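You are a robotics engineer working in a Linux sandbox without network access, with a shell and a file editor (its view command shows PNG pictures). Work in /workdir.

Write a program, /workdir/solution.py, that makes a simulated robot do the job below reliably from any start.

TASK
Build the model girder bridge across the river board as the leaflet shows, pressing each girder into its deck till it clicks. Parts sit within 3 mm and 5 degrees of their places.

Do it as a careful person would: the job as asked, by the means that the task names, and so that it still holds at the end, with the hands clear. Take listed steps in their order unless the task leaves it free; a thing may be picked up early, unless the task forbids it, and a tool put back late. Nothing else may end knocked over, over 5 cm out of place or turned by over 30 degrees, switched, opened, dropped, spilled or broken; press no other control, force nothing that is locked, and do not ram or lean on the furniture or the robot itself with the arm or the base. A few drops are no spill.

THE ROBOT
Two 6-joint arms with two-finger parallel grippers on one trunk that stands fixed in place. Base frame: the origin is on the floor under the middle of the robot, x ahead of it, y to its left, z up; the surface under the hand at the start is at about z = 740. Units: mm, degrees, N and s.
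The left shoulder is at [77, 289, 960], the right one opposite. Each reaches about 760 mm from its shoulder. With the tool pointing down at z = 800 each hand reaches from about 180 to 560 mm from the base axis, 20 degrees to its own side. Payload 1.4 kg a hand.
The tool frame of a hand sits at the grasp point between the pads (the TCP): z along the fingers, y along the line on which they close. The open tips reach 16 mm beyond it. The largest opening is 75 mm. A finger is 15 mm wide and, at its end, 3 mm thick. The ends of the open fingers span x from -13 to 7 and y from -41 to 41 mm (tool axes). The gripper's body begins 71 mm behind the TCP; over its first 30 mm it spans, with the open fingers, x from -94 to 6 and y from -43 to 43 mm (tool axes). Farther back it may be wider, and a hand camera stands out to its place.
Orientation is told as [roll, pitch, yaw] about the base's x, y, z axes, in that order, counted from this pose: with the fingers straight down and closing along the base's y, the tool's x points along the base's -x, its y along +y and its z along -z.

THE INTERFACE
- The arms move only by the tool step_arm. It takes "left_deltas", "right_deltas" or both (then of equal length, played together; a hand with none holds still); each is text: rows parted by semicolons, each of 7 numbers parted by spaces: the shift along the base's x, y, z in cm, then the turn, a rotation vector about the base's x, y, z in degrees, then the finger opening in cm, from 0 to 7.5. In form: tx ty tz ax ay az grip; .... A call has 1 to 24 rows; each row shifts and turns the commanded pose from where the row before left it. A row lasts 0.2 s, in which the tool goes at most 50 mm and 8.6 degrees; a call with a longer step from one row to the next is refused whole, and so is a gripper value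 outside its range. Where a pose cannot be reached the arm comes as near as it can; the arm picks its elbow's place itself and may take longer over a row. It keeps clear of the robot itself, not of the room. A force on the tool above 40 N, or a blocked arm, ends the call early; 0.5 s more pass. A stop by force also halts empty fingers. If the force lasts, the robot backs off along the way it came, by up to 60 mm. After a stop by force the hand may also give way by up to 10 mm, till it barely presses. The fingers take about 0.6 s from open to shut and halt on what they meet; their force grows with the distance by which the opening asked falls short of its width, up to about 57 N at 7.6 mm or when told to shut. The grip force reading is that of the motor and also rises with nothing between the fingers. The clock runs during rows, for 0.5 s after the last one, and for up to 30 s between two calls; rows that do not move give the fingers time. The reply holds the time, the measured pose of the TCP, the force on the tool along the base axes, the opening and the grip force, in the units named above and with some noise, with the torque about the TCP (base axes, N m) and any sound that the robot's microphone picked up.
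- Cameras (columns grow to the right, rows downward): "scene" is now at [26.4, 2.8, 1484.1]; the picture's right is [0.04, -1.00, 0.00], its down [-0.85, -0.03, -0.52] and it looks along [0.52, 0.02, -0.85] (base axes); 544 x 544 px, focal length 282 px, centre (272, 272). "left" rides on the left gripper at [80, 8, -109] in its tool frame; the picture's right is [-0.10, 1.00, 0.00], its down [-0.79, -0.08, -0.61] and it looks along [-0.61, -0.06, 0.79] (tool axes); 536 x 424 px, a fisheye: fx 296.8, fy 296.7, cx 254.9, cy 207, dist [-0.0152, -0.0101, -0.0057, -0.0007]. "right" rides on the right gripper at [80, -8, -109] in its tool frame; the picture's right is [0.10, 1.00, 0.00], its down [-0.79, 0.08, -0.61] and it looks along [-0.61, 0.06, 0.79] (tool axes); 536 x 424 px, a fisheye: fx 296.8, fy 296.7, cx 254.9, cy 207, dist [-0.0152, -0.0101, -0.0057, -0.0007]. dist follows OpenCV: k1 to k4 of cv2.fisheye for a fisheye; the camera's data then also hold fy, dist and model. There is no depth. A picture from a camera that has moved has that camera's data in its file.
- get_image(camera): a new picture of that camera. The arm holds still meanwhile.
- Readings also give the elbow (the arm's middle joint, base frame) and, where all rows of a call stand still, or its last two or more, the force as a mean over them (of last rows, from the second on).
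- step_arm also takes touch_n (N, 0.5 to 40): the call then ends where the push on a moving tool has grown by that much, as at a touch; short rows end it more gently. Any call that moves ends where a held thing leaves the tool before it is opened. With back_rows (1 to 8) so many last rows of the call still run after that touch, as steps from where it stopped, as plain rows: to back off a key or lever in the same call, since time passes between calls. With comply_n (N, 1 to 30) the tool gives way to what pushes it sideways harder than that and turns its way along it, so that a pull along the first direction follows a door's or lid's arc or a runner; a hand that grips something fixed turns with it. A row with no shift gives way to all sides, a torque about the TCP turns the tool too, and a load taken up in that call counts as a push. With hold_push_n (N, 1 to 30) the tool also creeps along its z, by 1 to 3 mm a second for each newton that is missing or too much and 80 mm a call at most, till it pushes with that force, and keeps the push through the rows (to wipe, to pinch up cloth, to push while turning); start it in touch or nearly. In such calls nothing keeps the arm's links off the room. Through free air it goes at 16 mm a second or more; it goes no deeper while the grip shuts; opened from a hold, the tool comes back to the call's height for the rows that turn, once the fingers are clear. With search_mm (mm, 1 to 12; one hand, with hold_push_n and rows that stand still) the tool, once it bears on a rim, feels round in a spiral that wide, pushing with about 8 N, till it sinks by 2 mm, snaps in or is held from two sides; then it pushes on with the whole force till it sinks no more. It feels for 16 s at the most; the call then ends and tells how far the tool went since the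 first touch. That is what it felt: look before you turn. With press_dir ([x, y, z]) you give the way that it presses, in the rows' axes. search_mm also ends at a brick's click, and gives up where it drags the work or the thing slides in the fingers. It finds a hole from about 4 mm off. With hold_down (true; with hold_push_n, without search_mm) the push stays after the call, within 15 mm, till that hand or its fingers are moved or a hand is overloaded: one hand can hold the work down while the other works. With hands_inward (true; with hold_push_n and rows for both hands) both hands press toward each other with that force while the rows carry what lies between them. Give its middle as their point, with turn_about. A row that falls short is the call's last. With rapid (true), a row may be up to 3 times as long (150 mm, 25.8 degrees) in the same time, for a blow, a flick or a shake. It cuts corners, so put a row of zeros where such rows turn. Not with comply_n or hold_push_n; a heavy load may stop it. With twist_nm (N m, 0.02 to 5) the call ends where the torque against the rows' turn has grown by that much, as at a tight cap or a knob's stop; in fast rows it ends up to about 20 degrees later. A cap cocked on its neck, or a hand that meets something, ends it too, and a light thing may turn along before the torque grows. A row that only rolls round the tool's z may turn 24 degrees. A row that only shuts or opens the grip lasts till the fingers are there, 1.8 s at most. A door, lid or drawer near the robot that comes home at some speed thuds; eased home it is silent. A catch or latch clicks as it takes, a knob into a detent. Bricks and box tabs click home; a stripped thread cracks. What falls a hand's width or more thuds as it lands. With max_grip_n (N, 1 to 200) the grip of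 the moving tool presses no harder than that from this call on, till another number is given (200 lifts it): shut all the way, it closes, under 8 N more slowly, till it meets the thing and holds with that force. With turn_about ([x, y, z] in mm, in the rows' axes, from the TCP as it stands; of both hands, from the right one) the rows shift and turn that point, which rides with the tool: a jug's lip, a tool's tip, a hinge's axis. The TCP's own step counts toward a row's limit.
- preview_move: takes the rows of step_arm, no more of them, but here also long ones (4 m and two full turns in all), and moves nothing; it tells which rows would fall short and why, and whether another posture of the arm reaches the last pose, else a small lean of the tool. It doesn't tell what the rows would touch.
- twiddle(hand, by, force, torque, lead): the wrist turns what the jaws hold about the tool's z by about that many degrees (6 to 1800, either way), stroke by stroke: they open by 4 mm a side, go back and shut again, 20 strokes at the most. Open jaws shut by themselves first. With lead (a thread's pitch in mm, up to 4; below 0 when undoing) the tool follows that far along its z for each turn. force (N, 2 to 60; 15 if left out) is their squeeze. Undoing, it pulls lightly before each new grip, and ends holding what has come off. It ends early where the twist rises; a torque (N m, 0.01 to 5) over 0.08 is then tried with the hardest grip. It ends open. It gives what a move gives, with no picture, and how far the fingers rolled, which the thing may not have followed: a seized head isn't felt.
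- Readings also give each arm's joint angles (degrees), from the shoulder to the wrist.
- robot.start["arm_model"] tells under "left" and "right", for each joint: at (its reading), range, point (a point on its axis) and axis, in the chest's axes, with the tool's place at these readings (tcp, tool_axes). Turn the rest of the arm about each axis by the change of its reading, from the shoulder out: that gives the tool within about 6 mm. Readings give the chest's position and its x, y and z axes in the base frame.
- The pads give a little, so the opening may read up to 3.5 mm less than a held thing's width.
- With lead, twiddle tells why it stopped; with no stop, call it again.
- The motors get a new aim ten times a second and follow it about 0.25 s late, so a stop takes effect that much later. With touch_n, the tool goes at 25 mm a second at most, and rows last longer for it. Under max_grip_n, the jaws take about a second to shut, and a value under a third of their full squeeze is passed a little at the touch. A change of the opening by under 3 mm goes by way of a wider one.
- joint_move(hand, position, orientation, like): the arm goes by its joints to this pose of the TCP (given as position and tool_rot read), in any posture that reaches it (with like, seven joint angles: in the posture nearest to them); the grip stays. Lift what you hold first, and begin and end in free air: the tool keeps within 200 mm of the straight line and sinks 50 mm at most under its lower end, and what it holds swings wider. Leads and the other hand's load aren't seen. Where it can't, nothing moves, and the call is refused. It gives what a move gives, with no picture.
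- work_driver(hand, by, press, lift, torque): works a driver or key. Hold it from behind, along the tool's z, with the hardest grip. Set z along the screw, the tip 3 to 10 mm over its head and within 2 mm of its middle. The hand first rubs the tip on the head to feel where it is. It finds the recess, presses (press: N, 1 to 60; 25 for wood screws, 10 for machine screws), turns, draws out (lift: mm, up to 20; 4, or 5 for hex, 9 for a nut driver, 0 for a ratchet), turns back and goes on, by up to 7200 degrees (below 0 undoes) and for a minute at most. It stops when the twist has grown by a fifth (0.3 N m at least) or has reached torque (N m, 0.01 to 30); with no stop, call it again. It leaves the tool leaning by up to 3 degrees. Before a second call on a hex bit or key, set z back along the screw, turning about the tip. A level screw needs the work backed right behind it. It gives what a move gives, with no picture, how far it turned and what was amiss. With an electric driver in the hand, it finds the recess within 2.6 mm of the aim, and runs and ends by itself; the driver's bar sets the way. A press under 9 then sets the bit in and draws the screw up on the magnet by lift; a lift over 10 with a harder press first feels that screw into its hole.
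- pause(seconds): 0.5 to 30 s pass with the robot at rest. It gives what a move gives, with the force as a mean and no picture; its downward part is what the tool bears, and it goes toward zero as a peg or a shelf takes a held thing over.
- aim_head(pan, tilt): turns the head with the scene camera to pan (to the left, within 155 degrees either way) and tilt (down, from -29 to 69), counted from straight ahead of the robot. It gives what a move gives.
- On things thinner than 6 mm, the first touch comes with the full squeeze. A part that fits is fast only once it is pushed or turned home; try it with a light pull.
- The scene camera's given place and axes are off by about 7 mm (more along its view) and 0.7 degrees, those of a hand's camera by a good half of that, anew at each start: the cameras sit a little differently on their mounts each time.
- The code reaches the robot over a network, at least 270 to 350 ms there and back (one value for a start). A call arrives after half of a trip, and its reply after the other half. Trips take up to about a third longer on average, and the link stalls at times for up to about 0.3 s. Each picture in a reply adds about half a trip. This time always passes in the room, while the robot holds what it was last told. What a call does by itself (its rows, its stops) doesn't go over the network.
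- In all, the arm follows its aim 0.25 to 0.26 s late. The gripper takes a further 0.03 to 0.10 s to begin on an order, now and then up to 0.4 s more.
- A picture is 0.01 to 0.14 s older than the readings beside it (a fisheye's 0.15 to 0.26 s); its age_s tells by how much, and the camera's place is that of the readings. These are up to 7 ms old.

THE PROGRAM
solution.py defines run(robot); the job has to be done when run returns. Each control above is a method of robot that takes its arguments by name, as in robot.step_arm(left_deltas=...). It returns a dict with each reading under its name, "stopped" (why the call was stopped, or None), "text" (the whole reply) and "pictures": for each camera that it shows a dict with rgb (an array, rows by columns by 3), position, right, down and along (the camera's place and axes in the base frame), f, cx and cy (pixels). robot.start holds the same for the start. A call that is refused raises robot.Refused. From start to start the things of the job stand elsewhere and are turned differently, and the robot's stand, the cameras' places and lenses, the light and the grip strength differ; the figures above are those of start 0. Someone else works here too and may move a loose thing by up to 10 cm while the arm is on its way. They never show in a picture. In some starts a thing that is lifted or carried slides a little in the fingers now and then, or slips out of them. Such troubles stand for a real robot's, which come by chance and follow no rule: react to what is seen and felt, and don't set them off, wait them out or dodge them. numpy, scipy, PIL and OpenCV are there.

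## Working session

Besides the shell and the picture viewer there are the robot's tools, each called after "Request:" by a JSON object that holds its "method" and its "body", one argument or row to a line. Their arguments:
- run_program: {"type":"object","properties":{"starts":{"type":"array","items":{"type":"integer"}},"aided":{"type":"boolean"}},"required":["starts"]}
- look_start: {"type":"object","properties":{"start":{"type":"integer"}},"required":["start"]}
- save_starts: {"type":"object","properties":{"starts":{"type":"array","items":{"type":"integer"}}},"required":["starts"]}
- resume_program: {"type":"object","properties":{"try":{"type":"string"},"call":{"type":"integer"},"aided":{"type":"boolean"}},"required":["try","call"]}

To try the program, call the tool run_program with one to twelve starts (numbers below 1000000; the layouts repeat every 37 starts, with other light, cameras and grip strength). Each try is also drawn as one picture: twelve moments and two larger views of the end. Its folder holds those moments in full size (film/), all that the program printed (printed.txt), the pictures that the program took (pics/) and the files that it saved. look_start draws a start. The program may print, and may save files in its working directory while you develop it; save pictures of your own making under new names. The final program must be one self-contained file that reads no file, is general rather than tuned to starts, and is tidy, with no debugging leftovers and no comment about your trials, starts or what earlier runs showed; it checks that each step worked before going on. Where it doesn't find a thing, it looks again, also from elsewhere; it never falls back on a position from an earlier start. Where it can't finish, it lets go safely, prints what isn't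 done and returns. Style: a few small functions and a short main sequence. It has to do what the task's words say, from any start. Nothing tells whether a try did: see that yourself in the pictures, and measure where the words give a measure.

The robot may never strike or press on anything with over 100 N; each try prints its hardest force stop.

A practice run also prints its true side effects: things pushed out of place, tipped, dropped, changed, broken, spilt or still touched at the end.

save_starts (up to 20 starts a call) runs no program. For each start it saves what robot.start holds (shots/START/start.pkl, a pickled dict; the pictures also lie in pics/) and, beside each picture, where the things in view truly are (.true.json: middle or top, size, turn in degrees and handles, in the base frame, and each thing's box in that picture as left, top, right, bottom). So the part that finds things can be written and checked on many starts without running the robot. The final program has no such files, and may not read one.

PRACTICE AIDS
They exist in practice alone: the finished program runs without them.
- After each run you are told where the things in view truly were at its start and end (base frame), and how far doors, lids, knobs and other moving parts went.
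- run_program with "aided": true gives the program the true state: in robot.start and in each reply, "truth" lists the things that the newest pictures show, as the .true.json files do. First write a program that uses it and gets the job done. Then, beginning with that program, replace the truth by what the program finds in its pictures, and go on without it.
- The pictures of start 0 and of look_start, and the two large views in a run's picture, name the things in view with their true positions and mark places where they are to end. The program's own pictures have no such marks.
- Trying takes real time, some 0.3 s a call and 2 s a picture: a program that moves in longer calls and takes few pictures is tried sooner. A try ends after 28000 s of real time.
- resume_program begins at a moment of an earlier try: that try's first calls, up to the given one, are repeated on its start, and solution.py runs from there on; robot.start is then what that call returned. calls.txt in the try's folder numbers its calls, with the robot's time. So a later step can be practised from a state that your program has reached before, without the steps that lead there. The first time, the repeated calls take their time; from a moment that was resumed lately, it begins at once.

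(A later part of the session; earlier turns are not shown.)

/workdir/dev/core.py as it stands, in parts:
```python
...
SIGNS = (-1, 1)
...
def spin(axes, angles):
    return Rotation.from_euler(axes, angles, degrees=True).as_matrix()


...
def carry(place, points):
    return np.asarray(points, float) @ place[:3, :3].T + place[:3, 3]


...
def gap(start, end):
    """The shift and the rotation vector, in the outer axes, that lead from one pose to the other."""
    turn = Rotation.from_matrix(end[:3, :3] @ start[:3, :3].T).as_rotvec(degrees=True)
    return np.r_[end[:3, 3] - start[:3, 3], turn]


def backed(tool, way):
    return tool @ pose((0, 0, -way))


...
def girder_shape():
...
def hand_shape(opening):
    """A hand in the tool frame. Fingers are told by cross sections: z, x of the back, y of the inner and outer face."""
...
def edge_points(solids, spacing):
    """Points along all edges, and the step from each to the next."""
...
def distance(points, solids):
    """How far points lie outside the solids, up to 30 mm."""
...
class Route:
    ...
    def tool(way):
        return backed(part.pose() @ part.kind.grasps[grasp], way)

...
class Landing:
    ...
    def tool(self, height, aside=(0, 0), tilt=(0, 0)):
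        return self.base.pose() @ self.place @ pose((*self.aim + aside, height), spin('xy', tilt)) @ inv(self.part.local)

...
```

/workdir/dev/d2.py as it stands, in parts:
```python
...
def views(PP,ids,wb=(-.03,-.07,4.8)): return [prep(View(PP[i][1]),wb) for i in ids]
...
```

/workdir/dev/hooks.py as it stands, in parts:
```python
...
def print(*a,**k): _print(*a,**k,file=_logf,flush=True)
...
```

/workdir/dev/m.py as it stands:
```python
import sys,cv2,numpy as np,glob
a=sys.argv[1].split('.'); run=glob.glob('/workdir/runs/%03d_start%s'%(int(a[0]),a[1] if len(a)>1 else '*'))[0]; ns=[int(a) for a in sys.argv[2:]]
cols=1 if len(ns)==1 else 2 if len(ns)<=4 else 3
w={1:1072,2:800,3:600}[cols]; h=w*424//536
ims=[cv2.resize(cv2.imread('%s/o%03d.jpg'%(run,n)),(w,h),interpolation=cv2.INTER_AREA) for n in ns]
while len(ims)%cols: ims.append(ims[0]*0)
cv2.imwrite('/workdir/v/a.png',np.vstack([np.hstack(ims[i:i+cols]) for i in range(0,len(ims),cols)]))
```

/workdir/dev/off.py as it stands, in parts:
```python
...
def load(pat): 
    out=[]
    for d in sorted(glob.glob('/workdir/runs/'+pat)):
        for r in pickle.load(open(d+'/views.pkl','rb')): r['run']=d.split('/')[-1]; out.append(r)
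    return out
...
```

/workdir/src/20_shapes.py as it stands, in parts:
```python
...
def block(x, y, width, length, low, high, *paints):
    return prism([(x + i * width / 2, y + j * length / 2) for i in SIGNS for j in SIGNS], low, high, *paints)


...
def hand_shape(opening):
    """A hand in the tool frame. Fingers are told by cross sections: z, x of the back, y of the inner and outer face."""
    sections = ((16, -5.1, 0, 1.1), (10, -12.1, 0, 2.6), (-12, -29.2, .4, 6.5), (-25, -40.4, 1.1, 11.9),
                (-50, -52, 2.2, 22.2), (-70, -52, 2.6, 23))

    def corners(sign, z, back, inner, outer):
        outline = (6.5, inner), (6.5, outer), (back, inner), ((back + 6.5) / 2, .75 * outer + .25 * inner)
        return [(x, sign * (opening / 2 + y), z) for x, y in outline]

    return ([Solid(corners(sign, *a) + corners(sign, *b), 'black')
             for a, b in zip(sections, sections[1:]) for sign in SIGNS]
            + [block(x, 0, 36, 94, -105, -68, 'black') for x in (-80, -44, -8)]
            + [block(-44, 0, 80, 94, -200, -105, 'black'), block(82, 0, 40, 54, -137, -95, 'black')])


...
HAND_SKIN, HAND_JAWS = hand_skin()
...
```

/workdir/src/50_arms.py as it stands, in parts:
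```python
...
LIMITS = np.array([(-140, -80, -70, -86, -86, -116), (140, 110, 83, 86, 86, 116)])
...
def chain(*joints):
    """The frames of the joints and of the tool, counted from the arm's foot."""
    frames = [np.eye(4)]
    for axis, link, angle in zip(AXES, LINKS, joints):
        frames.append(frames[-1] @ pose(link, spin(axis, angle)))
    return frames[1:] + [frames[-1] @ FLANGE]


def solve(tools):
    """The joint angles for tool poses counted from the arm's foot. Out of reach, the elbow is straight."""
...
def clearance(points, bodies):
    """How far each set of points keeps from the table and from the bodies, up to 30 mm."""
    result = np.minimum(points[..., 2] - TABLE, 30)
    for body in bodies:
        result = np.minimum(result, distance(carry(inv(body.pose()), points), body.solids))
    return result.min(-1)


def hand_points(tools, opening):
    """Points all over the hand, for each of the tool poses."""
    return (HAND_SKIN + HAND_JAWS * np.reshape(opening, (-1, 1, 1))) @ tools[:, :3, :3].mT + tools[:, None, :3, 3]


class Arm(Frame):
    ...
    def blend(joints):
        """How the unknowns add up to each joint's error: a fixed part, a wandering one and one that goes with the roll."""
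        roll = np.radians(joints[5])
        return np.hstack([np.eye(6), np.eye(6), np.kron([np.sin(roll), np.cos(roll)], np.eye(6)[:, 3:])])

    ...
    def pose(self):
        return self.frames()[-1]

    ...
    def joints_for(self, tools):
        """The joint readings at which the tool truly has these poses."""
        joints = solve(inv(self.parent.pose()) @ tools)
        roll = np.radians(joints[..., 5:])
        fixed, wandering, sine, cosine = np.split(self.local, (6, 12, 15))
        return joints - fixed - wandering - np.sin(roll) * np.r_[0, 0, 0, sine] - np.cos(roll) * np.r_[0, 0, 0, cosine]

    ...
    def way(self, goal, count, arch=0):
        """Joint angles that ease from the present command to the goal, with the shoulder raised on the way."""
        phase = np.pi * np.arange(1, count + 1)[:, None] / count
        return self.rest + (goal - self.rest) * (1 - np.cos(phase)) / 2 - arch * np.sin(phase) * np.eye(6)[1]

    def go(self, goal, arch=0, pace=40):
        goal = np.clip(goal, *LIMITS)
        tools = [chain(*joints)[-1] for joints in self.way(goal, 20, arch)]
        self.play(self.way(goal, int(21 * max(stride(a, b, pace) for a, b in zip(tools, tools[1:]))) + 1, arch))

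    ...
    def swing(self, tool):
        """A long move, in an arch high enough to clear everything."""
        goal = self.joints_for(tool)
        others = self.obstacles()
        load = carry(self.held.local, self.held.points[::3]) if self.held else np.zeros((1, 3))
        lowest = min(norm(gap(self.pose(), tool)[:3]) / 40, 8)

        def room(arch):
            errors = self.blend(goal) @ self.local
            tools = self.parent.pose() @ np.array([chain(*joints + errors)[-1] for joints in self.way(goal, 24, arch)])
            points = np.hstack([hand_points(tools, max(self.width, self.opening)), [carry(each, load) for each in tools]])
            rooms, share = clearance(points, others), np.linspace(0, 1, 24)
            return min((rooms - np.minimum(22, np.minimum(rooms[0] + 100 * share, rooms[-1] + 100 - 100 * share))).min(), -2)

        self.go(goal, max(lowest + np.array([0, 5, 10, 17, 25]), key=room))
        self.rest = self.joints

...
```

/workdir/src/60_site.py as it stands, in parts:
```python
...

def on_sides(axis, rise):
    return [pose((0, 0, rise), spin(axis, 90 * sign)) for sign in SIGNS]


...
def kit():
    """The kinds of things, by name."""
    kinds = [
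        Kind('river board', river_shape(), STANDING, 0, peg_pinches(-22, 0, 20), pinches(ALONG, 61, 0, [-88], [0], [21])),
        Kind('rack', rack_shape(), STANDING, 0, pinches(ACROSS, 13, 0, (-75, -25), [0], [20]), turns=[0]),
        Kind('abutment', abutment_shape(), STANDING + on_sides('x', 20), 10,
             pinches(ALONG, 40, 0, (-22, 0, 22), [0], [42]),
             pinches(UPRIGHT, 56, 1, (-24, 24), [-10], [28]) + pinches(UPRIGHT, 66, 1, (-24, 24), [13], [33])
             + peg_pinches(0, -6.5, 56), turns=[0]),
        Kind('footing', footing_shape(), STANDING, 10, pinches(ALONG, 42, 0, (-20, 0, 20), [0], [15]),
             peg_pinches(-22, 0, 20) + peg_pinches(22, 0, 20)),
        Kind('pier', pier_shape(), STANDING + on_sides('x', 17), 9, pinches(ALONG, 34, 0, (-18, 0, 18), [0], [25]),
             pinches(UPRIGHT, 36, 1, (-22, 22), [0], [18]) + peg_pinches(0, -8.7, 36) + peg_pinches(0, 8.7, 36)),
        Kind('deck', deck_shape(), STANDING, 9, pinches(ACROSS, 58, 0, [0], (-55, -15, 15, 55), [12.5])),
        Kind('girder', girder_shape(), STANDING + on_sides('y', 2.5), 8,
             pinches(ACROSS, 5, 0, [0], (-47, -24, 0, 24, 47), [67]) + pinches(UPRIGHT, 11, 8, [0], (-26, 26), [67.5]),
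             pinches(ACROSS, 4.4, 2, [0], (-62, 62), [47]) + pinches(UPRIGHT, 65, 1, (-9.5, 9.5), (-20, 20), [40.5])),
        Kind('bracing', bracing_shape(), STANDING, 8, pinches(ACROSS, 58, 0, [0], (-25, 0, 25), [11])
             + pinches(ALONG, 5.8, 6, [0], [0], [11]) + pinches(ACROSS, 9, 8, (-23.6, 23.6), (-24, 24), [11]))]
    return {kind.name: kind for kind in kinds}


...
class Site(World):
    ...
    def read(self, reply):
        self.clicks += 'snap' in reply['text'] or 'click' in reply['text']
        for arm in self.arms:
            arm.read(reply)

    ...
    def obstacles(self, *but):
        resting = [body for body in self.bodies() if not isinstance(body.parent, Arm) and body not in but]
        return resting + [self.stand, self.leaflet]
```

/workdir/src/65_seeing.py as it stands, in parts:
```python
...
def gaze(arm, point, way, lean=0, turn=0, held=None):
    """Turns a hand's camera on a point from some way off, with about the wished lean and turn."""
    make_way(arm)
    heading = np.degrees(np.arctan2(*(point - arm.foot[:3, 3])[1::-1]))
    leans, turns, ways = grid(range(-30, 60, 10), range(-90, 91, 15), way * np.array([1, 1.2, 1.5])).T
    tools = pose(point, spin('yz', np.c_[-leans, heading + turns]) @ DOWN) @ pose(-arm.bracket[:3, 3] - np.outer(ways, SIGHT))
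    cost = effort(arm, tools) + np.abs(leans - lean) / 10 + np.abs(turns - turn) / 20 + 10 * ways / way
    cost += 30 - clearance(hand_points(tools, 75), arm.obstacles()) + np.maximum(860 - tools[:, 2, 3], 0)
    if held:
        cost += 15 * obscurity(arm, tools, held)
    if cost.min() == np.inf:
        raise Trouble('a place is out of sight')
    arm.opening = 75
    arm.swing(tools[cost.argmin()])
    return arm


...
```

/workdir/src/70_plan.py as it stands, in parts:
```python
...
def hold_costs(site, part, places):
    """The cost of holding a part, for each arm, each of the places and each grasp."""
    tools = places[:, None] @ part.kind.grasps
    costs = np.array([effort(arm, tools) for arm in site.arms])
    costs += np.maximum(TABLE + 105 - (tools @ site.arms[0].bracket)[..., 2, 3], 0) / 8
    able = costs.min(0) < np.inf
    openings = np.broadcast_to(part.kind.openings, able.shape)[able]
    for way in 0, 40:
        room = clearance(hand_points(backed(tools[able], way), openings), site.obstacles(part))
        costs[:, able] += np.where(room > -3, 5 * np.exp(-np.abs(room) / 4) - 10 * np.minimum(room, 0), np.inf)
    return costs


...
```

```bash
cd /workdir; grep -n '' runs/022_start4/log.txt | awk -F: '/call 275/{p=1} p' | cut -c1-200 | head -14; grep -B12 -m1 'call 275' runs/022_start4/log.txt | cut -c1-200; echo; awk '/call 440/{p=1} p' runs/022_start26/log.txt | cut -c1-200 | head -34; python dev/m.py 022.4 252 258 274 278; cp v/a.png v/b.png; python dev/m.py 022.26 453 455 456 457
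```

```text
305:== install girder [23.5 0 2] call 275 t 660.0 cpu 166
306:  take girder 0 172 1.6 [0 0 67] [-1 0 0] [0 0.6 -0.8]
307:  swing left 277 at [270 440 975] miss [-0.8 -0.8 -2.5 -0.7 0.3 -0.3] q [37 5 10 72 0 -1]
308:  swing right 278 at [350.4 -349.4 857] miss [2.4 1.3 -3.5 -0.4 -0.3 -0.7] q [7 14 29 53 -41 100]
309:  #279 rack NO 0.04/-345 0.30/-116 0.30/-117 0.06/-281 0.05/-373 0.08/-165 0.10/-263 0.14/-258 0.29/-119 d[0 0 0 0 0 0] err
310:  #279 rack NO 0.09/-172 0.09/-168 0.30/-3 d[0 0 0 0 0 0] err
311:Trying again: the rack is not where it was.
312:   TRUTH [([479.0, -115.0, 859.0], 91.0, 0), ([388.0, -325.0, 779.0], -98.0, 59), ([414.0, -356.0, 787.0], -99.0, 12), ([457.0, -362.0, 787.0], -99.0, 0)]
313:  swing right 283 at [297.4 -400.9 929.8] miss [0.6 -1.3 -1 0 -0.1 0.6] q [-20 -1 26 56 -3 4]
314:  #284 river board ok 0.42/108 0.42/109 0.42/109 d[-0.6 -1.5 -1.3 -0.1 0.3 -0.3] err[2.5 -7.8 0.4 -0.1]
315:  #284 rack NO 0.09/-274 0.18/-154 0.08/-275 0.07/-321 0.06/-296 0.10/-302 d[0 0 0 0 0 0] err
316:  swing right 285 at [289.5 -316.3 929.8] miss [-2.4 -0.6 -1 -0.3 0.3 0.1] q [-1 -6 31 56 -3 4]
317:  #286 river board ok 0.51/260 0.51/260 0.51/259 d[-1.2 1 -0.7 0 0.1 0.1] err[2.5 -7.7 0.4 -0.1]
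318:  #286 rack NO 0.36/-45 0.36/-46 0.07/-172 0.12/-91 0.12/-72 0.11/-222 d[0 0 0 0 0 0] err
  move right 268 calls 1 miss [0.3 0.1 -0.9 -0.1 0 0]
   hover [0 0] [-0.3 0 10.4 0.1 0 0]
  #270 river board ok 0.56/336 0.56/338 0.57/339 d[0.4 -0.2 0.3 0 -0.1 0] err[2.5 -7.8 0.4 -0.1]
  #270 deck ok 0.60/184 0.60/184 d[0 -0.2 0 0 0 0] err[0.1 -8 0.4 -0.3]
  #270 girder ok 0.70/148 0.71/148 0.70/148 d[0.5 -0.9 0.3 -0.1 -0.2 -0.1] err[0.4 -8.4 0.8 -0.4]
   down 0 [0.1 -1 5.8 -0.3 -0.2 -0.1] [-3.5 0.2 0.5]
   TEXT 271 ['heard: snap']
   press 3 [-0.2 -0.7 0.6 -0.3 0 -0.1] [-0.9 0.9 1.1]
  #275 river board ok 0.58/465 0.58/465 0.58/466 d[0.1 0.1 0.2 0 0 0.1] err[2.5 -7.7 0.4 0]
  #275 deck ok 0.55/145 0.56/147 d[0 -0.1 0 0 0 0] err[0.2 -8.1 0.4 -0.3]
  #275 girder ok 0.70/163 0.70/163 0.70/162 d[0 0 0 0 -0.1 0] err[0.2 -8.2 0 -0.2]
   left [-0.1 -0.5 1 -0.2 -0.4 0]
== install girder [23.5 0 2] call 275 t 660.0 cpu 166

== install girder [-23.5 0 2] call 440 t 934.0 cpu 240
  take girder 0 313 9.9 [0 47 67] [1 0 0] [0 -0.9 -0.5]
  swing left 441 at [270 440 975] miss [-2.5 0.5 0.8 -0.6 0.1 -0.2] q [32 6 9 76 1 -5]
  swing right 442 at [530.7 -349.8 842.1] miss [1.7 -1.3 -5.1 0.1 0.1 -0.1] q [-23 55 -25 68 63 -103]
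  #443 rack ok 0.16/-119 0.15/-124 0.17/-112 0.15/-126 0.26/-78 0.14/-125 0.69/64 0.71/68 0.71/68 d[-1.2 -0.4 1.4 0.1 -0.2 0.3] err[-5.3 3.7 0.6 -0.6]
  #443 girder ok 0.64/13 0.65/13 0.65/13 d[0 0 0 0 0 0] err[-5 2.6 0.9 -0.7]
  move right 444 calls 1 miss [-0.2 -0.1 1.5 0.2 0 -0.4]
  #445 girder ok 0.49/9 0.50/10 0.55/11 d[0.5 0.2 0.6 0 -0.1 0] err[-5 2.6 0.9 -0.7]
  move right 446 calls 1 miss [-0.3 -0.3 0.1 -0.3 -0.3 -0.1]
  #447 girder ok 0.51/10 0.52/11 0.52/11 d[0.5 0 0.2 0 -0.1 0.1] err[-5 2.7 0.9 -0.6]
  move right 448 calls 1 miss [-0.1 -0.1 0.7 -0.1 0.4 0.4]
  route seat
  swing right 451 at [507.4 179.2 918.9] miss [-0.6 -4.3 -5.6 -0.6 0.9 -0.3] q [37 64 -55 30 49 -34]
  swing left 452 at [403.8 245.3 963.7] miss [2.2 -0.3 0.9 0.2 -0.3 0] q [-10 -14 42 13 1 -3]
  #453 river board ok 0.50/155 0.22/-397 0.11/-617 0.06/-654 0.25/-296 0.08/-668 0.50/149 0.50/147 0.50/145 d[0.4 -1 -1.7 0 0.1 0] err[1.1 4.3 0.5 -0.3]
  #453 girder ok 0.75/155 0.76/156 0.76/157 d[-0.9 -4.1 -0.7 -0.3 -0.3 -0.1] err[-0.4 4.8 0.7 -0.6]
  #455 river board ok 0.50/378 0.50/379 0.50/379 d[0.1 0.2 -0.2 0 0 0.1] err[1.3 4.5 0.5 -0.3]
  #456 river board ok 0.52/121 0.52/120 0.52/120 d[0.1 -1.3 -1.9 -0.2 0.3 -0.5] err[1.5 4.6 0.4 -0.3]
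  #455 deck ok 0.45/73 0.47/77 d[-0.1 0 0 0 0 0] err[0.6 5.3 0.8 0.4]
  #456 deck ok 0.46/28 0.45/28 d[0 0 -0.1 0 0 0] err[0.7 5.3 0.8 0.4]
  #455 girder ok 0.76/151 0.76/151 0.76/152 d[0.2 1.6 2.9 0.2 -0.2 0] err[-0.2 5.2 -0.1 -0.5]
  #456 girder ok 0.54/8 0.55/8 0.56/8 d[0.4 0 -0.1 0.1 0.2 0.3] err[0.2 5.1 -0.2 -0.1]
  move right 457 calls 1 miss [-4.2 -0.1 -13.4 -0.5 1.2 1.3]
  move right 458 calls 1 miss [-4.3 -1.4 -7.2 0.1 0.3 1.4]
   STOP 459 stopped in row 2 (right hand): the force on the tool passed its limit at 47 N (the readings are from after the stop); the commanded pose is now the measured one
   TEXT 459 ['stops so far: 1, the hardest at 47 N', 'stopped in row 2 (right hand): the force on the tool passed its limit at 47 N (the readings are from after the stop); the commanded pose is now th
Trying again: the right arm was stopped in row 2 (right hand): the force on the tool passed its limit at 47 N (the readings are from after the stop); the commanded pose is now the measured one.
   TRUTH [([561.0, 48.0, 859.0], -87.0, 0), ([551.0, 232.0, 859.0], 93.0, 0), ([514.0, 46.0, 858.0], -87.0, 0), ([518.0, 231.0, 892.0], -90.0, 2)]
   TEXT 460 ['stops so far: 1, the hardest at 47 N']
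   TEXT 461 ['stops so far: 1, the hardest at 47 N']
   TRUTH [([560.0, 48.0, 859.0], -87.0, 0), ([551.0, 232.0, 859.0], 93.0, 0), ([513.0, 45.0, 859.0], -87.0, 0), ([508.0, 228.0, 893.0], -89.0, 1)]
== install girder [-23.5 0 2] call 461 t 986.3 cpu 254
  route seat
   TEXT 462 ['stops so far: 1, the hardest at 47 N'][ WARN:0@0.018] global loadsave.cpp:275 findDecoder imread_('/workdir/runs/022_start4/o258.jpg'): can't open/read file: check file path/integrity
Traceback (most recent call last):
  File "/workdir/dev/m.py", line 5, in <module>
    ims=[cv2.resize(cv2.imread('%s/o%03d.jpg'%(run,n)),(w,h),interpolation=cv2.INTER_AREA) for n in ns]
         ~~~~~~~~~~^^^^^^^^^^^^^^^^^^^^^^^^^^^^^^^^^^^^^^^^^^^^^^^^^^^^^^^^^^^^^^^^^^^^^^^
cv2.error: OpenCV(4.12.0) /io/opencv/modules/imgproc/src/resize.cpp:4208: error: (-215:Assertion failed) !ssize.empty() in function 'resize'

[ WARN:0@0.028] global loadsave.cpp:275 findDecoder imread_('/workdir/runs/022_start26/o457.jpg'): can't open/read file: check file path/integrity
Traceback (most recent call last):
  File "/workdir/dev/m.py", line 5, in <module>
    ims=[cv2.resize(cv2.imread('%s/o%03d.jpg'%(run,n)),(w,h),interpolation=cv2.INTER_AREA) for n in ns]
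         ~~~~~~~~~~^^^^^^^^^^^^^^^^^^^^^^^^^^^^^^^^^^^^^^^^^^^^^^^^^^^^^^^^^^^^^^^^^^^^^^^
cv2.error: OpenCV(4.12.0) /io/opencv/modules/imgproc/src/resize.cpp:4208: error: (-215:Assertion failed) !ssize.empty() in function 'resize'
```

View /workdir/runs/022_start26/film.png

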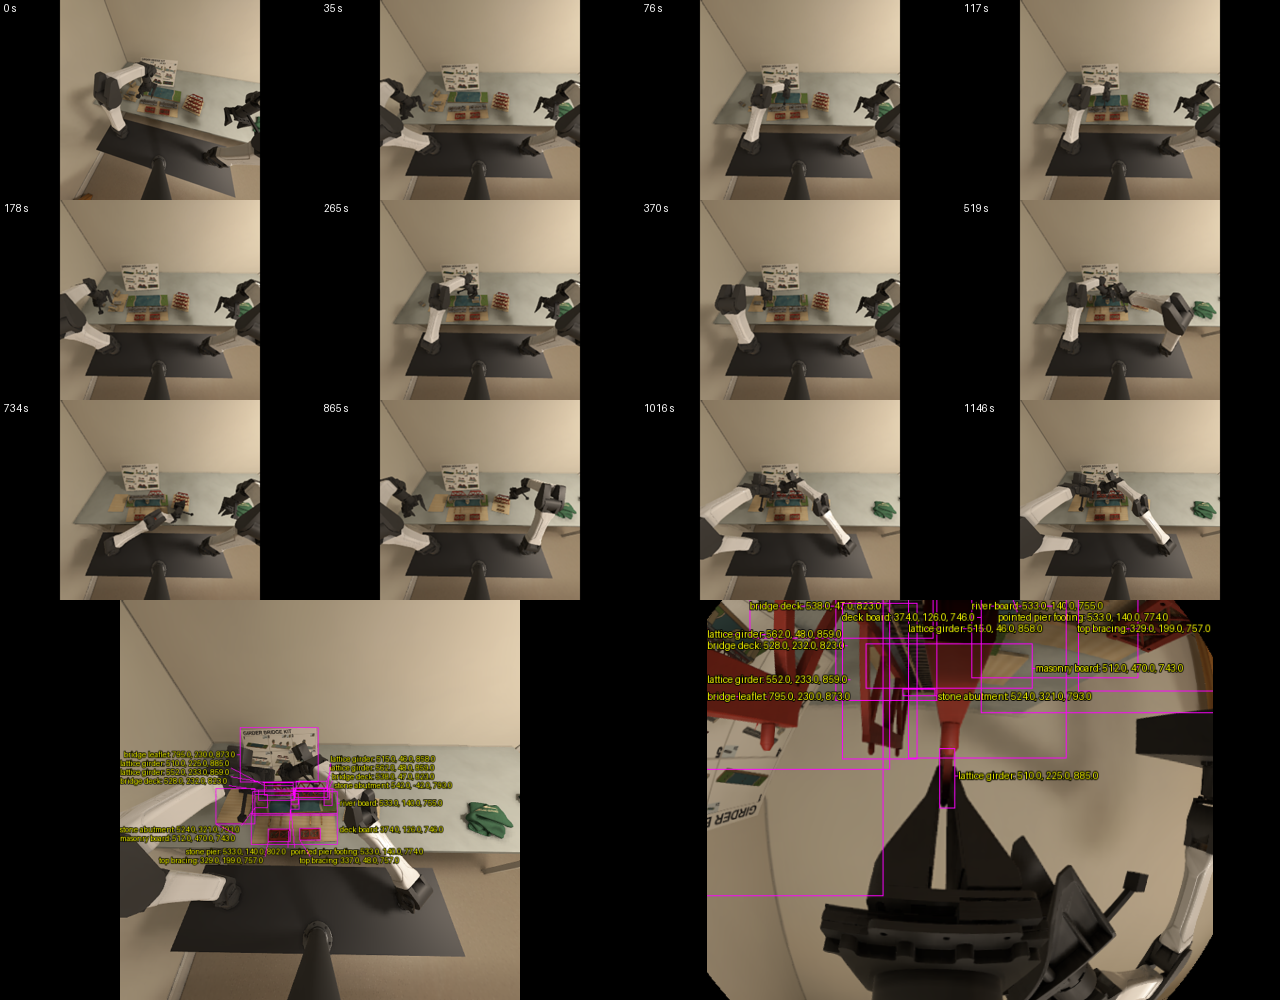

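```bash
cd /workdir/dev; cat > c1.py <<'E'
from core import *
import pickle,sys
np.set_printoptions(precision=1,suppress=True,linewidth=200)
V={v['no']:v for v in pickle.load(open('../runs/022_start26/views.pkl','rb'))}
for n in 456,467,478:
    if n not in V: continue
    v=V[n]; tool=v['place']@inv(v['local']); print(n,v['arm'],tool[:3,3],tool[:3,2],tool[:3,0])
    pts=edge_points(girder_shape(),2.5)[0]
    for name,P in v['bodies']:
        if name=='girder':
            q=carry(inv(tool)@P,pts); d=distance(q,hand_shape(5)[10:]); print('  ',P[:3,3],d.min().round(1),q[d.argmin()])
E
python c1.py; cd ..; python - <<'E'
import cv2,glob,numpy as np
fs=sorted(glob.glob('runs/022_start26/o4[5-6]*.jpg')); print(fs)
E
python dev/m.py 022.26 453 455 456
```

```text
456 right [510.5 180.8 921.9] [-0.   0.9 -0.5] [ 0.  -0.5 -0.9]
   [510.2 236.9 853.8] 30.0 [-17.8  -1.8 150.9]
   [513.8  50.6 818.1] -8.9 [  92.     3.  -103.9]
   [552.2 237.5 818.8] 30.0 [ 97.  -40.   19.6]
   [560.5  52.9 818.7] 15.7 [ 91.8 -42.7 -79.9]
467 left [414.8 240.  979.3] [ 0.6 -0.1 -0.8] [-0.8  0.1 -0.6]
   [508.8 234.5 851.1] 30.0 [ 11.4  92.9 143.5]
   [514.   50.5 818.1] 30.0 [  9.1 -88.5 188.7]
   [552.1 237.6 818.8] 30.0 [-20.1 -65.7 211.9]
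   [560.7  53.1 818.7] 30.0 [-26.2 -79.1 216.9]
478 left [399.1 244.6 964.2] [ 0.8 -0.1 -0.6] [-0.6  0.1 -0.8]
   [509.1 236.4 852.7] 30.0 [ 13.3  91.7 140.4]
   [514.8  50.5 818.3] 30.0 [ 21.8 -91.6 186.5]
   [552.3 237.6 818.7] 30.0 [ -2.6 -69.1 214.7]
   [561.4  53.2 818.7] 30.0 [ -7.7 -82.5 220.7]
['runs/022_start26/o453.jpg', 'runs/022_start26/o455.jpg', 'runs/022_start26/o456.jpg', 'runs/022_start26/o465.jpg', 'runs/022_start26/o467.jpg', 'runs/022_start26/o468.jpg']
```

View /workdir/v/a.png

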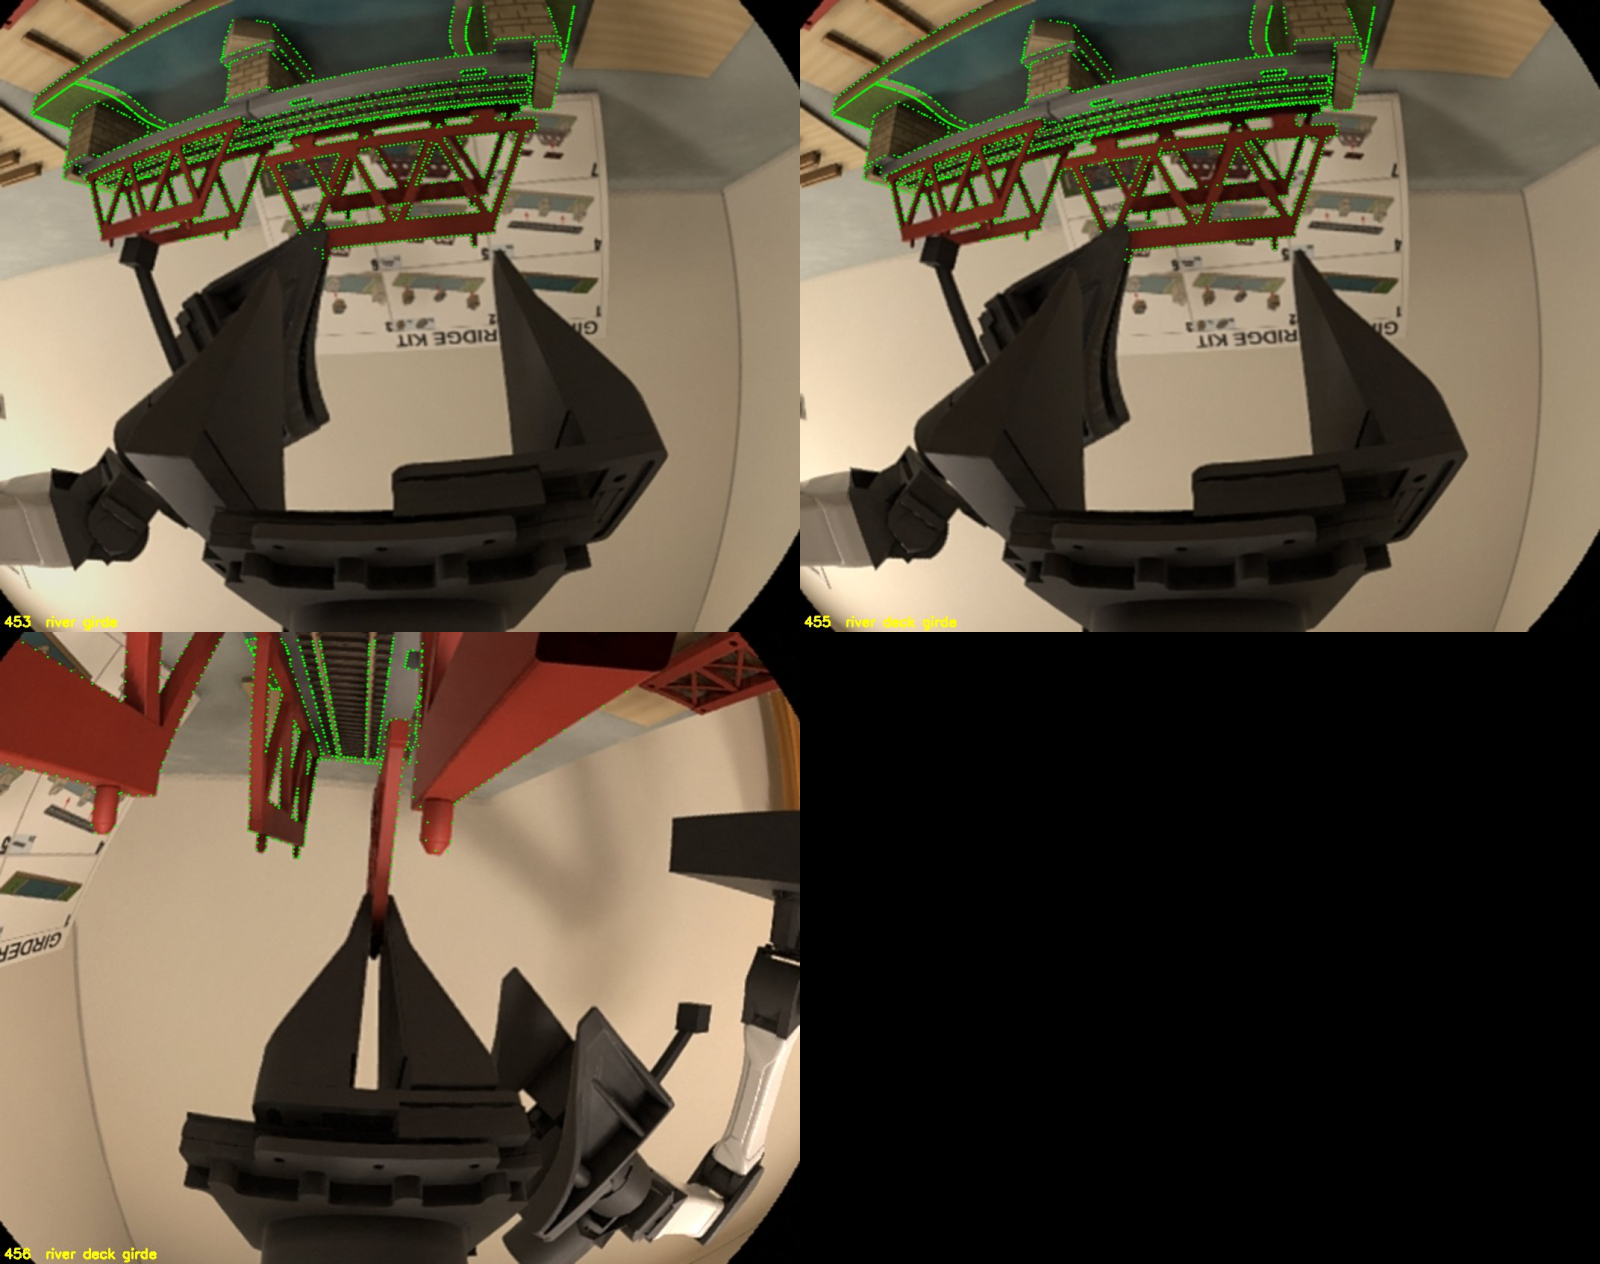

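```bash
cd /workdir; awk '/call 244/{p=1} p' runs/022_start4/log.txt | cut -c1-170 | head -24; cat > dev/tt.py <<'E'
import pickle,sys,glob
run,a,b=sys.argv[1],int(sys.argv[2]),int(sys.argv[3]); keys=sys.argv[4:]
r,s=run.split('.')
for v in pickle.load(open(f'/workdir/runs/{r}_start{s}/views.pkl','rb')):
    if a<=v['no']<=b: print(v['no'],v['arm'],[([int(c) for c in t['centre']],int(t['yaw']),t['tilt']) for t in v['truth'] if any(k in t['name'] for k in keys)])
E
python dev/tt.py 022.4 244 286 girder;  python dev/m.py 022.4 248 252 259 279
```

```text
== install girder [23.5 0 2] call 244 t 577.8 cpu 147
  take girder 0 191 0.5 [0 0 67] [1 0 0] [0 0.8 -0.6]
  swing left 246 at [270 440 975] miss [-2.2 -0.6 -2.8 -0.5 0.4 0.3] q [36 5 10 72 0 -1]
  swing right 248 at [300.3 -342 852.4] miss [-1.6 -1.6 0.5 -0.2 0.6 0] q [27 31 33 54 -44 -49]
  #249 rack ok 0.59/179 0.59/181 0.28/-136 0.59/181 0.39/-32 0.59/178 0.59/179 0.59/179 0.59/180 d[-2.3 -2.6 2.4 -0.6 0.7 0.5] err[-1.2 -8.5 0.3 -0.8]
  #249 girder ok 0.70/24 0.70/24 0.71/24 d[0 0 0 0 0 0] err[-1.8 -7.7 -0.4 -0.8]
  move right 251 calls 2 miss [0.1 -0.3 -0.5 0.3 -0.4 -0.3]
  #252 girder ok 0.68/17 0.65/17 0.65/17 d[-0.3 -0.6 0.6 -0.1 0.1 0.1] err[-1.8 -7.7 -0.4 -0.7]
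  move right 253 calls 1 miss [0.6 1 0.5 -0.1 -0.1 0.2]
  #254 girder ok 0.70/16 0.71/16 0.70/16 d[-0.5 -0.5 0.4 -0.1 0.1 0.1] err[-1.8 -7.8 -0.4 -0.7]
  move right 255 calls 1 miss [-1.2 0.2 0.3 -0.2 0.2 0.2]
  route seat
  swing right 259 at [479.5 -126.7 921.6] miss [0 0.7 -1.3 0.5 0.4 -0.1] q [4 40 -4 52 47 94]
  swing left 261 at [379.9 -105.1 957.6] miss [1.3 0.2 1.4 -0.2 -0.2 0] q [-60 25 -3 25 32 -36]
  #262 river board ok 0.47/65 0.59/220 0.46/43 0.42/-5 0.47/59 0.16/-273 0.58/218 0.59/220 0.58/218 d[1.6 -0.9 0.8 0 -0.3 -0.1] err[2.6 -7.8 0.4 -0.1]
  #262 girder ok 0.73/162 0.73/161 0.73/161 d[-0.6 0.2 -1.2 0.1 0.3 0.1] err[-0.7 -8.3 0.6 0.1]
  #264 river board ok 0.58/379 0.59/380 0.59/383 d[0.1 0.1 0 0 0 0] err[2.6 -7.8 0.4 -0.1]
  #265 river board ok 0.66/362 0.66/366 0.67/365 d[-1.2 0.9 0.1 0.2 0 0] err[2.5 -7.8 0.4 -0.2]
  #264 deck ok 0.64/225 0.64/227 d[0 0 0 0 0 0] err[0 -8.7 0.4 -0.3]
  #265 deck ok 0.74/116 0.74/116 d[0 0 0.2 0 0 -0.1] err[0 -8.7 0.4 -0.4]
  #264 girder ok 0.69/156 0.69/156 0.69/157 d[-0.4 0.2 -0.5 0 0.2 -0.2] err[-0.7 -8.9 0.1 -0.2]
  #265 girder ok 0.42/2 0.44/3 0.41/2 d[0.3 -0.1 -0.1 -0.1 0.4 -0.2] err[-0.2 -8.9 -0.1 -0.4]
  move right 266 calls 1 miss [-1.2 -0.2 0.3 -0.1 0 0]
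  move right 267 calls 1 miss [0.9 0 0.6 -0.1 -0.1 0]
244 right [([301, -378, 787], -92, 0), ([351, -380, 787], -92, 0), ([400, -382, 787], -92, 0), ([450, -384, 787], -92, 0)]
249 right [([301, -378, 787], -92, 0), ([351, -380, 787], -92, 0), ([400, -382, 787], -92, 0), ([450, -384, 787], -92, 0), ([376, -381, 750], -92, 0)]
252 right [([301, -378, 787], -92, 0), ([351, -380, 787], -92, 0), ([400, -382, 787], -92, 0), ([450, -384, 787], -92, 0), ([376, -381, 750], -92, 0)]
254 right [([301, -378, 787], -92, 0), ([351, -380, 787], -92, 0), ([400, -382, 787], -92, 0), ([450, -384, 787], -92, 0), ([376, -381, 750], -92, 0)]
262 left [([480, -115, 887], 91, 0), ([387, -325, 779], -98, 59), ([414, -355, 787], -99, 12), ([457, -362, 787], -99, 0), ([383, -350, 750], -99, 0)]
264 left [([480, -114, 875], 91, 1), ([387, -325, 779], -98, 59), ([414, -355, 787], -99, 12), ([457, -362, 787], -99, 0), ([383, -350, 750], -99, 0)]
265 right [([480, -114, 875], 91, 1), ([387, -325, 779], -98, 59), ([414, -355, 787], -99, 12), ([457, -362, 787], -99, 0), ([383, -350, 750], -99, 0)]
270 left [([479, -115, 863], 91, 0), ([388, -325, 779], -98, 59), ([414, -355, 787], -99, 12), ([457, -362, 787], -99, 0), ([383, -350, 750], -99, 0)]
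275 left [([479, -115, 859], 91, 0), ([388, -325, 779], -98, 59), ([414, -356, 787], -99, 12), ([457, -362, 787], -99, 0), ([383, -350, 750], -99, 0)]
279 right [([479, -115, 859], 91, 0), ([388, -325, 779], -98, 59), ([414, -356, 787], -99, 12), ([457, -362, 787], -99, 0), ([383, -350, 750], -99, 0)]
284 right [([479, -115, 859], 91, 0), ([388, -325, 779], -98, 59), ([414, -356, 787], -99, 12), ([457, -362, 787], -99, 0), ([383, -350, 750], -99, 0)]
286 right [([479, -115, 859], 91, 0), ([388, -325, 779], -98, 59), ([414, -356, 787], -99, 12), ([457, -362, 787], -99, 0), ([383, -350, 750], -99, 0)][ WARN:0@0.010] global loadsave.cpp:275 findDecoder imread_('/workdir/runs/022_start4/o248.jpg'): can't open/read file: check file path/integrity
Traceback (most recent call last):
  File "/workdir/dev/m.py", line 5, in <module>
    ims=[cv2.resize(cv2.imread('%s/o%03d.jpg'%(run,n)),(w,h),interpolation=cv2.INTER_AREA) for n in ns]
         ~~~~~~~~~~^^^^^^^^^^^^^^^^^^^^^^^^^^^^^^^^^^^^^^^^^^^^^^^^^^^^^^^^^^^^^^^^^^^^^^^
cv2.error: OpenCV(4.12.0) /io/opencv/modules/imgproc/src/resize.cpp:4208: error: (-215:Assertion failed) !ssize.empty() in function 'resize'
```

```bash
cd /workdir
python - <<'E'
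def sub(p,a,b):
    s=open(p).read(); assert s.count(a)==1,(p,a,s.count(a)); open(p,'w').write(s.replace(a,b))
sub('src/20_shapes.py',"[block(-44, 0, 80, 94, -200, -105, 'black'), block(82, 0, 40, 54, -137, -95, 'black')])",
    "[block(-44, 0, 80, 94, -200, -105, 'black'), block(33, 0, 60, 24, -130, -100, 'black'),\n               block(82, 0, 38, 48, -130, -92, 'black')])")
p='src/50_arms.py'
sub(p,'''def hand_points(tools, opening):''','''def load_points(tools, points):
    return points @ tools[:, :3, :3].mT + tools[:, None, :3, 3]


def hand_points(tools, opening):''')
sub(p,'''    return (HAND_SKIN + HAND_JAWS * np.reshape(opening, (-1, 1, 1))) @ tools[:, :3, :3].mT + tools[:, None, :3, 3]
''','''    return load_points(tools, HAND_SKIN + HAND_JAWS * np.reshape(opening, (-1, 1, 1)))


def hand_room(tools, opening, bodies):
    """The clearance of the hand in each pose. Girders could pass between its points, so theirs are tried as well."""
    girders = np.vstack([np.zeros(3)] + [carry(body.pose(), body.points[::11]) for body in bodies if body.name == 'girder'])
    inside = distance((girders - tools[:, None, :3, 3]) @ tools[:, :3, :3], hand_shape(0)[10:]).min(1)
    return np.minimum(inside, clearance(hand_points(tools, opening), bodies))
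''')
sub(p,'''with the shoulder raised on the way."""
        phase = np.pi * np.arange(1, count + 1)[:, None] / count
        return self.rest + (goal - self.rest) * (1 - np.cos(phase)) / 2 - arch * np.sin(phase) * np.eye(6)[1]
''','''with the hand raised on the way."""
        phase = np.pi * np.arange(1, count + 1)[:, None] / count
        tools = [chain(*joints)[-1] for joints in self.rest + (goal - self.rest) * (1 - np.cos(phase)) / 2]
        return np.clip(solve(pose(np.sin(phase) * (0, 0, arch)) @ tools), *LIMITS)
''')
sub(p,'''        goal = self.joints_for(tool)
        others = self.obstacles()
        load = carry(self.held.local, self.held.points[::3]) if self.held else np.zeros((1, 3))
        lowest = min(norm(gap(self.pose(), tool)[:3]) / 40, 8)

        def room(arch):
            errors = self.blend(goal) @ self.local
            tools = self.parent.pose() @ np.array([chain(*joints + errors)[-1] for joints in self.way(goal, 24, arch)])
            points = np.hstack([hand_points(tools, max(self.width, self.opening)), [carry(each, load) for each in tools]])
            rooms, share = clearance(points, others), np.linspace(0, 1, 24)
            return min((rooms - np.minimum(22, np.minimum(rooms[0] + 100 * share, rooms[-1] + 100 - 100 * share))).min(), -2)

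        self.go(goal, max(lowest + np.array([0, 5, 10, 17, 25]), key=room))
''','''        goal, others, share = self.joints_for(tool), self.obstacles(), np.linspace(0, 1, 32)
        load = carry(self.held.local, self.held.points[::3]) if self.held else np.zeros((1, 3))
        lowest = min(norm(gap(self.pose(), tool)[:3]) / 6, 40)

        def room(arch):
            errors = self.blend(goal) @ self.local
            tools = self.parent.pose() @ np.array([chain(*joints + errors)[-1] for joints in self.way(goal, 32, arch)])
            rooms = np.minimum(hand_room(tools, max(self.width, self.opening), others), clearance(load_points(tools, load), others))
            wanted = np.minimum(22, np.minimum(rooms[0] + 80 * share, rooms[-1] + 80 - 80 * share))
            return min((rooms - wanted).min(), -2)

        self.go(goal, max(lowest + np.array([0, 30, 60, 100, 150, 210]), key=room))
''')
sub('src/65_seeing.py',"clearance(hand_points(tools, 75), arm.obstacles())","hand_room(tools, 75, arm.obstacles())")
sub('src/70_plan.py',"clearance(hand_points(backed(tools[able], way), openings), site.obstacles(part))","hand_room(backed(tools[able], way), openings, site.obstacles(part))")
p='src/60_site.py'
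sub(p,"(-75, -25), [0], [20]), turns=[0]),","(-75, -25), [0], [20])),")
sub(p,'''def on_sides(axis, rise):
    return [pose((0, 0, rise), spin(axis, 90 * sign)) for sign in SIGNS]
''','''def tipped(axis, rise, angles=(90,)):
    return [pose((0, 0, rise), spin(axis, angle * sign)) for angle in angles for sign in SIGNS]
''')
s=open(p).read().replace("on_sides('y', 2.5)","tipped('y', 2.5, (20, 45, 68, 90))").replace('on_sides(','tipped('); open(p,'w').write(s)
E
./build.sh dev; cd dev; (time python tr.py 4 22 5 & python tr.py 1 26 2; wait) 2>&1 | grep -v 'push\|^$\|user\|sys'
```

```text
1  abu 0Ls abu 14Lr foo 5Ls pie 2Ls dec 2Ls dec 21Rm gir 9Ls gir 15Ls gir 15Rm gir 8Rs bra 3Ls bra 10Rs
    deck pick 3.4 | give pad[  0.  -55.   12.5] z[ 0.   0.3 -0.9] x[-0.  -0.9 -0.3] 0.3/0.3 | take pad[ 0.  55.  12.5] z[-0.  -0.6 -0.8] x[ 0.   0.8 -0.6] 0.0/0.0 | onward 3.1
    girder pick 1.4 | give pad[ 0.  0. 67.] z[ 0.   0.6 -0.8] x[-0.  -0.8 -0.6] 0.1/0.1 | take pad[ 0. 47. 67.] z[-0.  -0.8 -0.6] x[ 0.   0.6 -0.8] 0.0/0.0 | onward 1.9
    bracing pad[ 0. 25. 11.] z[-0.  -0.6 -0.8] x[-0.  -0.8  0.6]
    bracing pad[ 0.  0. 11.] z[ 0.5  0.  -0.9] x[-0.9  0.  -0.5]
4  abu 0Ls abu 11Lr foo 6Ls pie 0Ls dec 1Ls dec 1Rs gir 1Rs gir 0Rs gir 0Rs gir 0Rs bra 12Ls bra 11Rs
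    bracing pad[23.6 24.  11. ] z[-0.  -0.3 -0.9] x[ 0.   0.9 -0.3]
    bracing pad[23.6 24.  11. ] z[-0.  -0.3 -0.9] x[-0.  -0.9  0.3]
26  abu 0Ls abu 13Lr foo 2Ls pie 0Ls dec 2Ls dec 6Ls gir 30Lm gir 5Rs gir 21Rm gir 1Rs bra 7Ls bra 3Ls
    girder pick 0.8 | give pad[ 0. 47. 67.] z[ 0.6 -0.3 -0.8] x[-0.7  0.4 -0.6] 0.0/1.1 | take pad[  0.  -26.   67.5] z[ 0.  1. -0.] x[-1.  0. -0.] 3.8/3.8 | onward 10.3
    girder pick 2.8 | give pad[  0. -47.  67.] z[ 0.   0.8 -0.6] x[-0.  -0.6 -0.8] 0.0/0.0 | take pad[ 0.  0. 67.] z[-0.  -0.6 -0.8] x[ 0.   0.8 -0.6] 0.0/0.0 | onward 4.3
    bracing pad[ 0.  0. 11.] z[ 0.3  0.  -0.9] x[-0.9  0.  -0.3]
    bracing pad[ 0. 25. 11.] z[-0.  -0.5 -0.9] x[-0.  -0.9  0.5]
22  abu 0Ls abu 5Ls foo 2Ls pie 0Ls dec 1Ls dec 4Rs gir 10Ls gir 4Rs gir 19Rm gir 4Rs bra 3Ls bra 9Rs
    girder pick 2.6 | give pad[  0. -47.  67.] z[ 0.   0.5 -0.9] x[-0.  -0.9 -0.5] 0.2/0.2 | take pad[ 0. 24. 67.] z[-0.  -0.8 -0.6] x[ 0.   0.6 -0.8] 0.0/0.0 | onward 2.7
    bracing pad[ 0.  0. 11.] z[-0.  -0.6 -0.8] x[-0.  -0.8  0.6]
    bracing pad[  0. -25.  11.] z[ 0.   0.6 -0.8] x[-0.  -0.8 -0.6]
2  abu 0Ls abu 11Lr foo 15Lr pie 0Ls dec 1Ls dec 1Ls gir 2Ls gir 1Rs gir 3Ls gir 0Rs bra 2Ls bra 4Ls
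    bracing pad[ 0.  0. 11.] z[ 0.   0.5 -0.9] x[0.  0.9 0.5]
    bracing pad[ 0.  0. 11.] z[-0.  -0.3 -0.9] x[ 0.   0.9 -0.3]
5  abu 0Ls abu 11Lr foo 6Ls pie 4Ls dec 3Ls dec 4Rs gir 16Rs gir 1Rs gir 8Rs gir 2Rs bra 7Ls bra 3Rs
    bracing pad[ 0. 25. 11.] z[-0.  -0.6 -0.8] x[-0.  -0.8  0.6]
    bracing pad[  0. -25.  11.] z[ 0.   0.6 -0.8] x[0.  0.8 0.6]
real	2m27.163s
```

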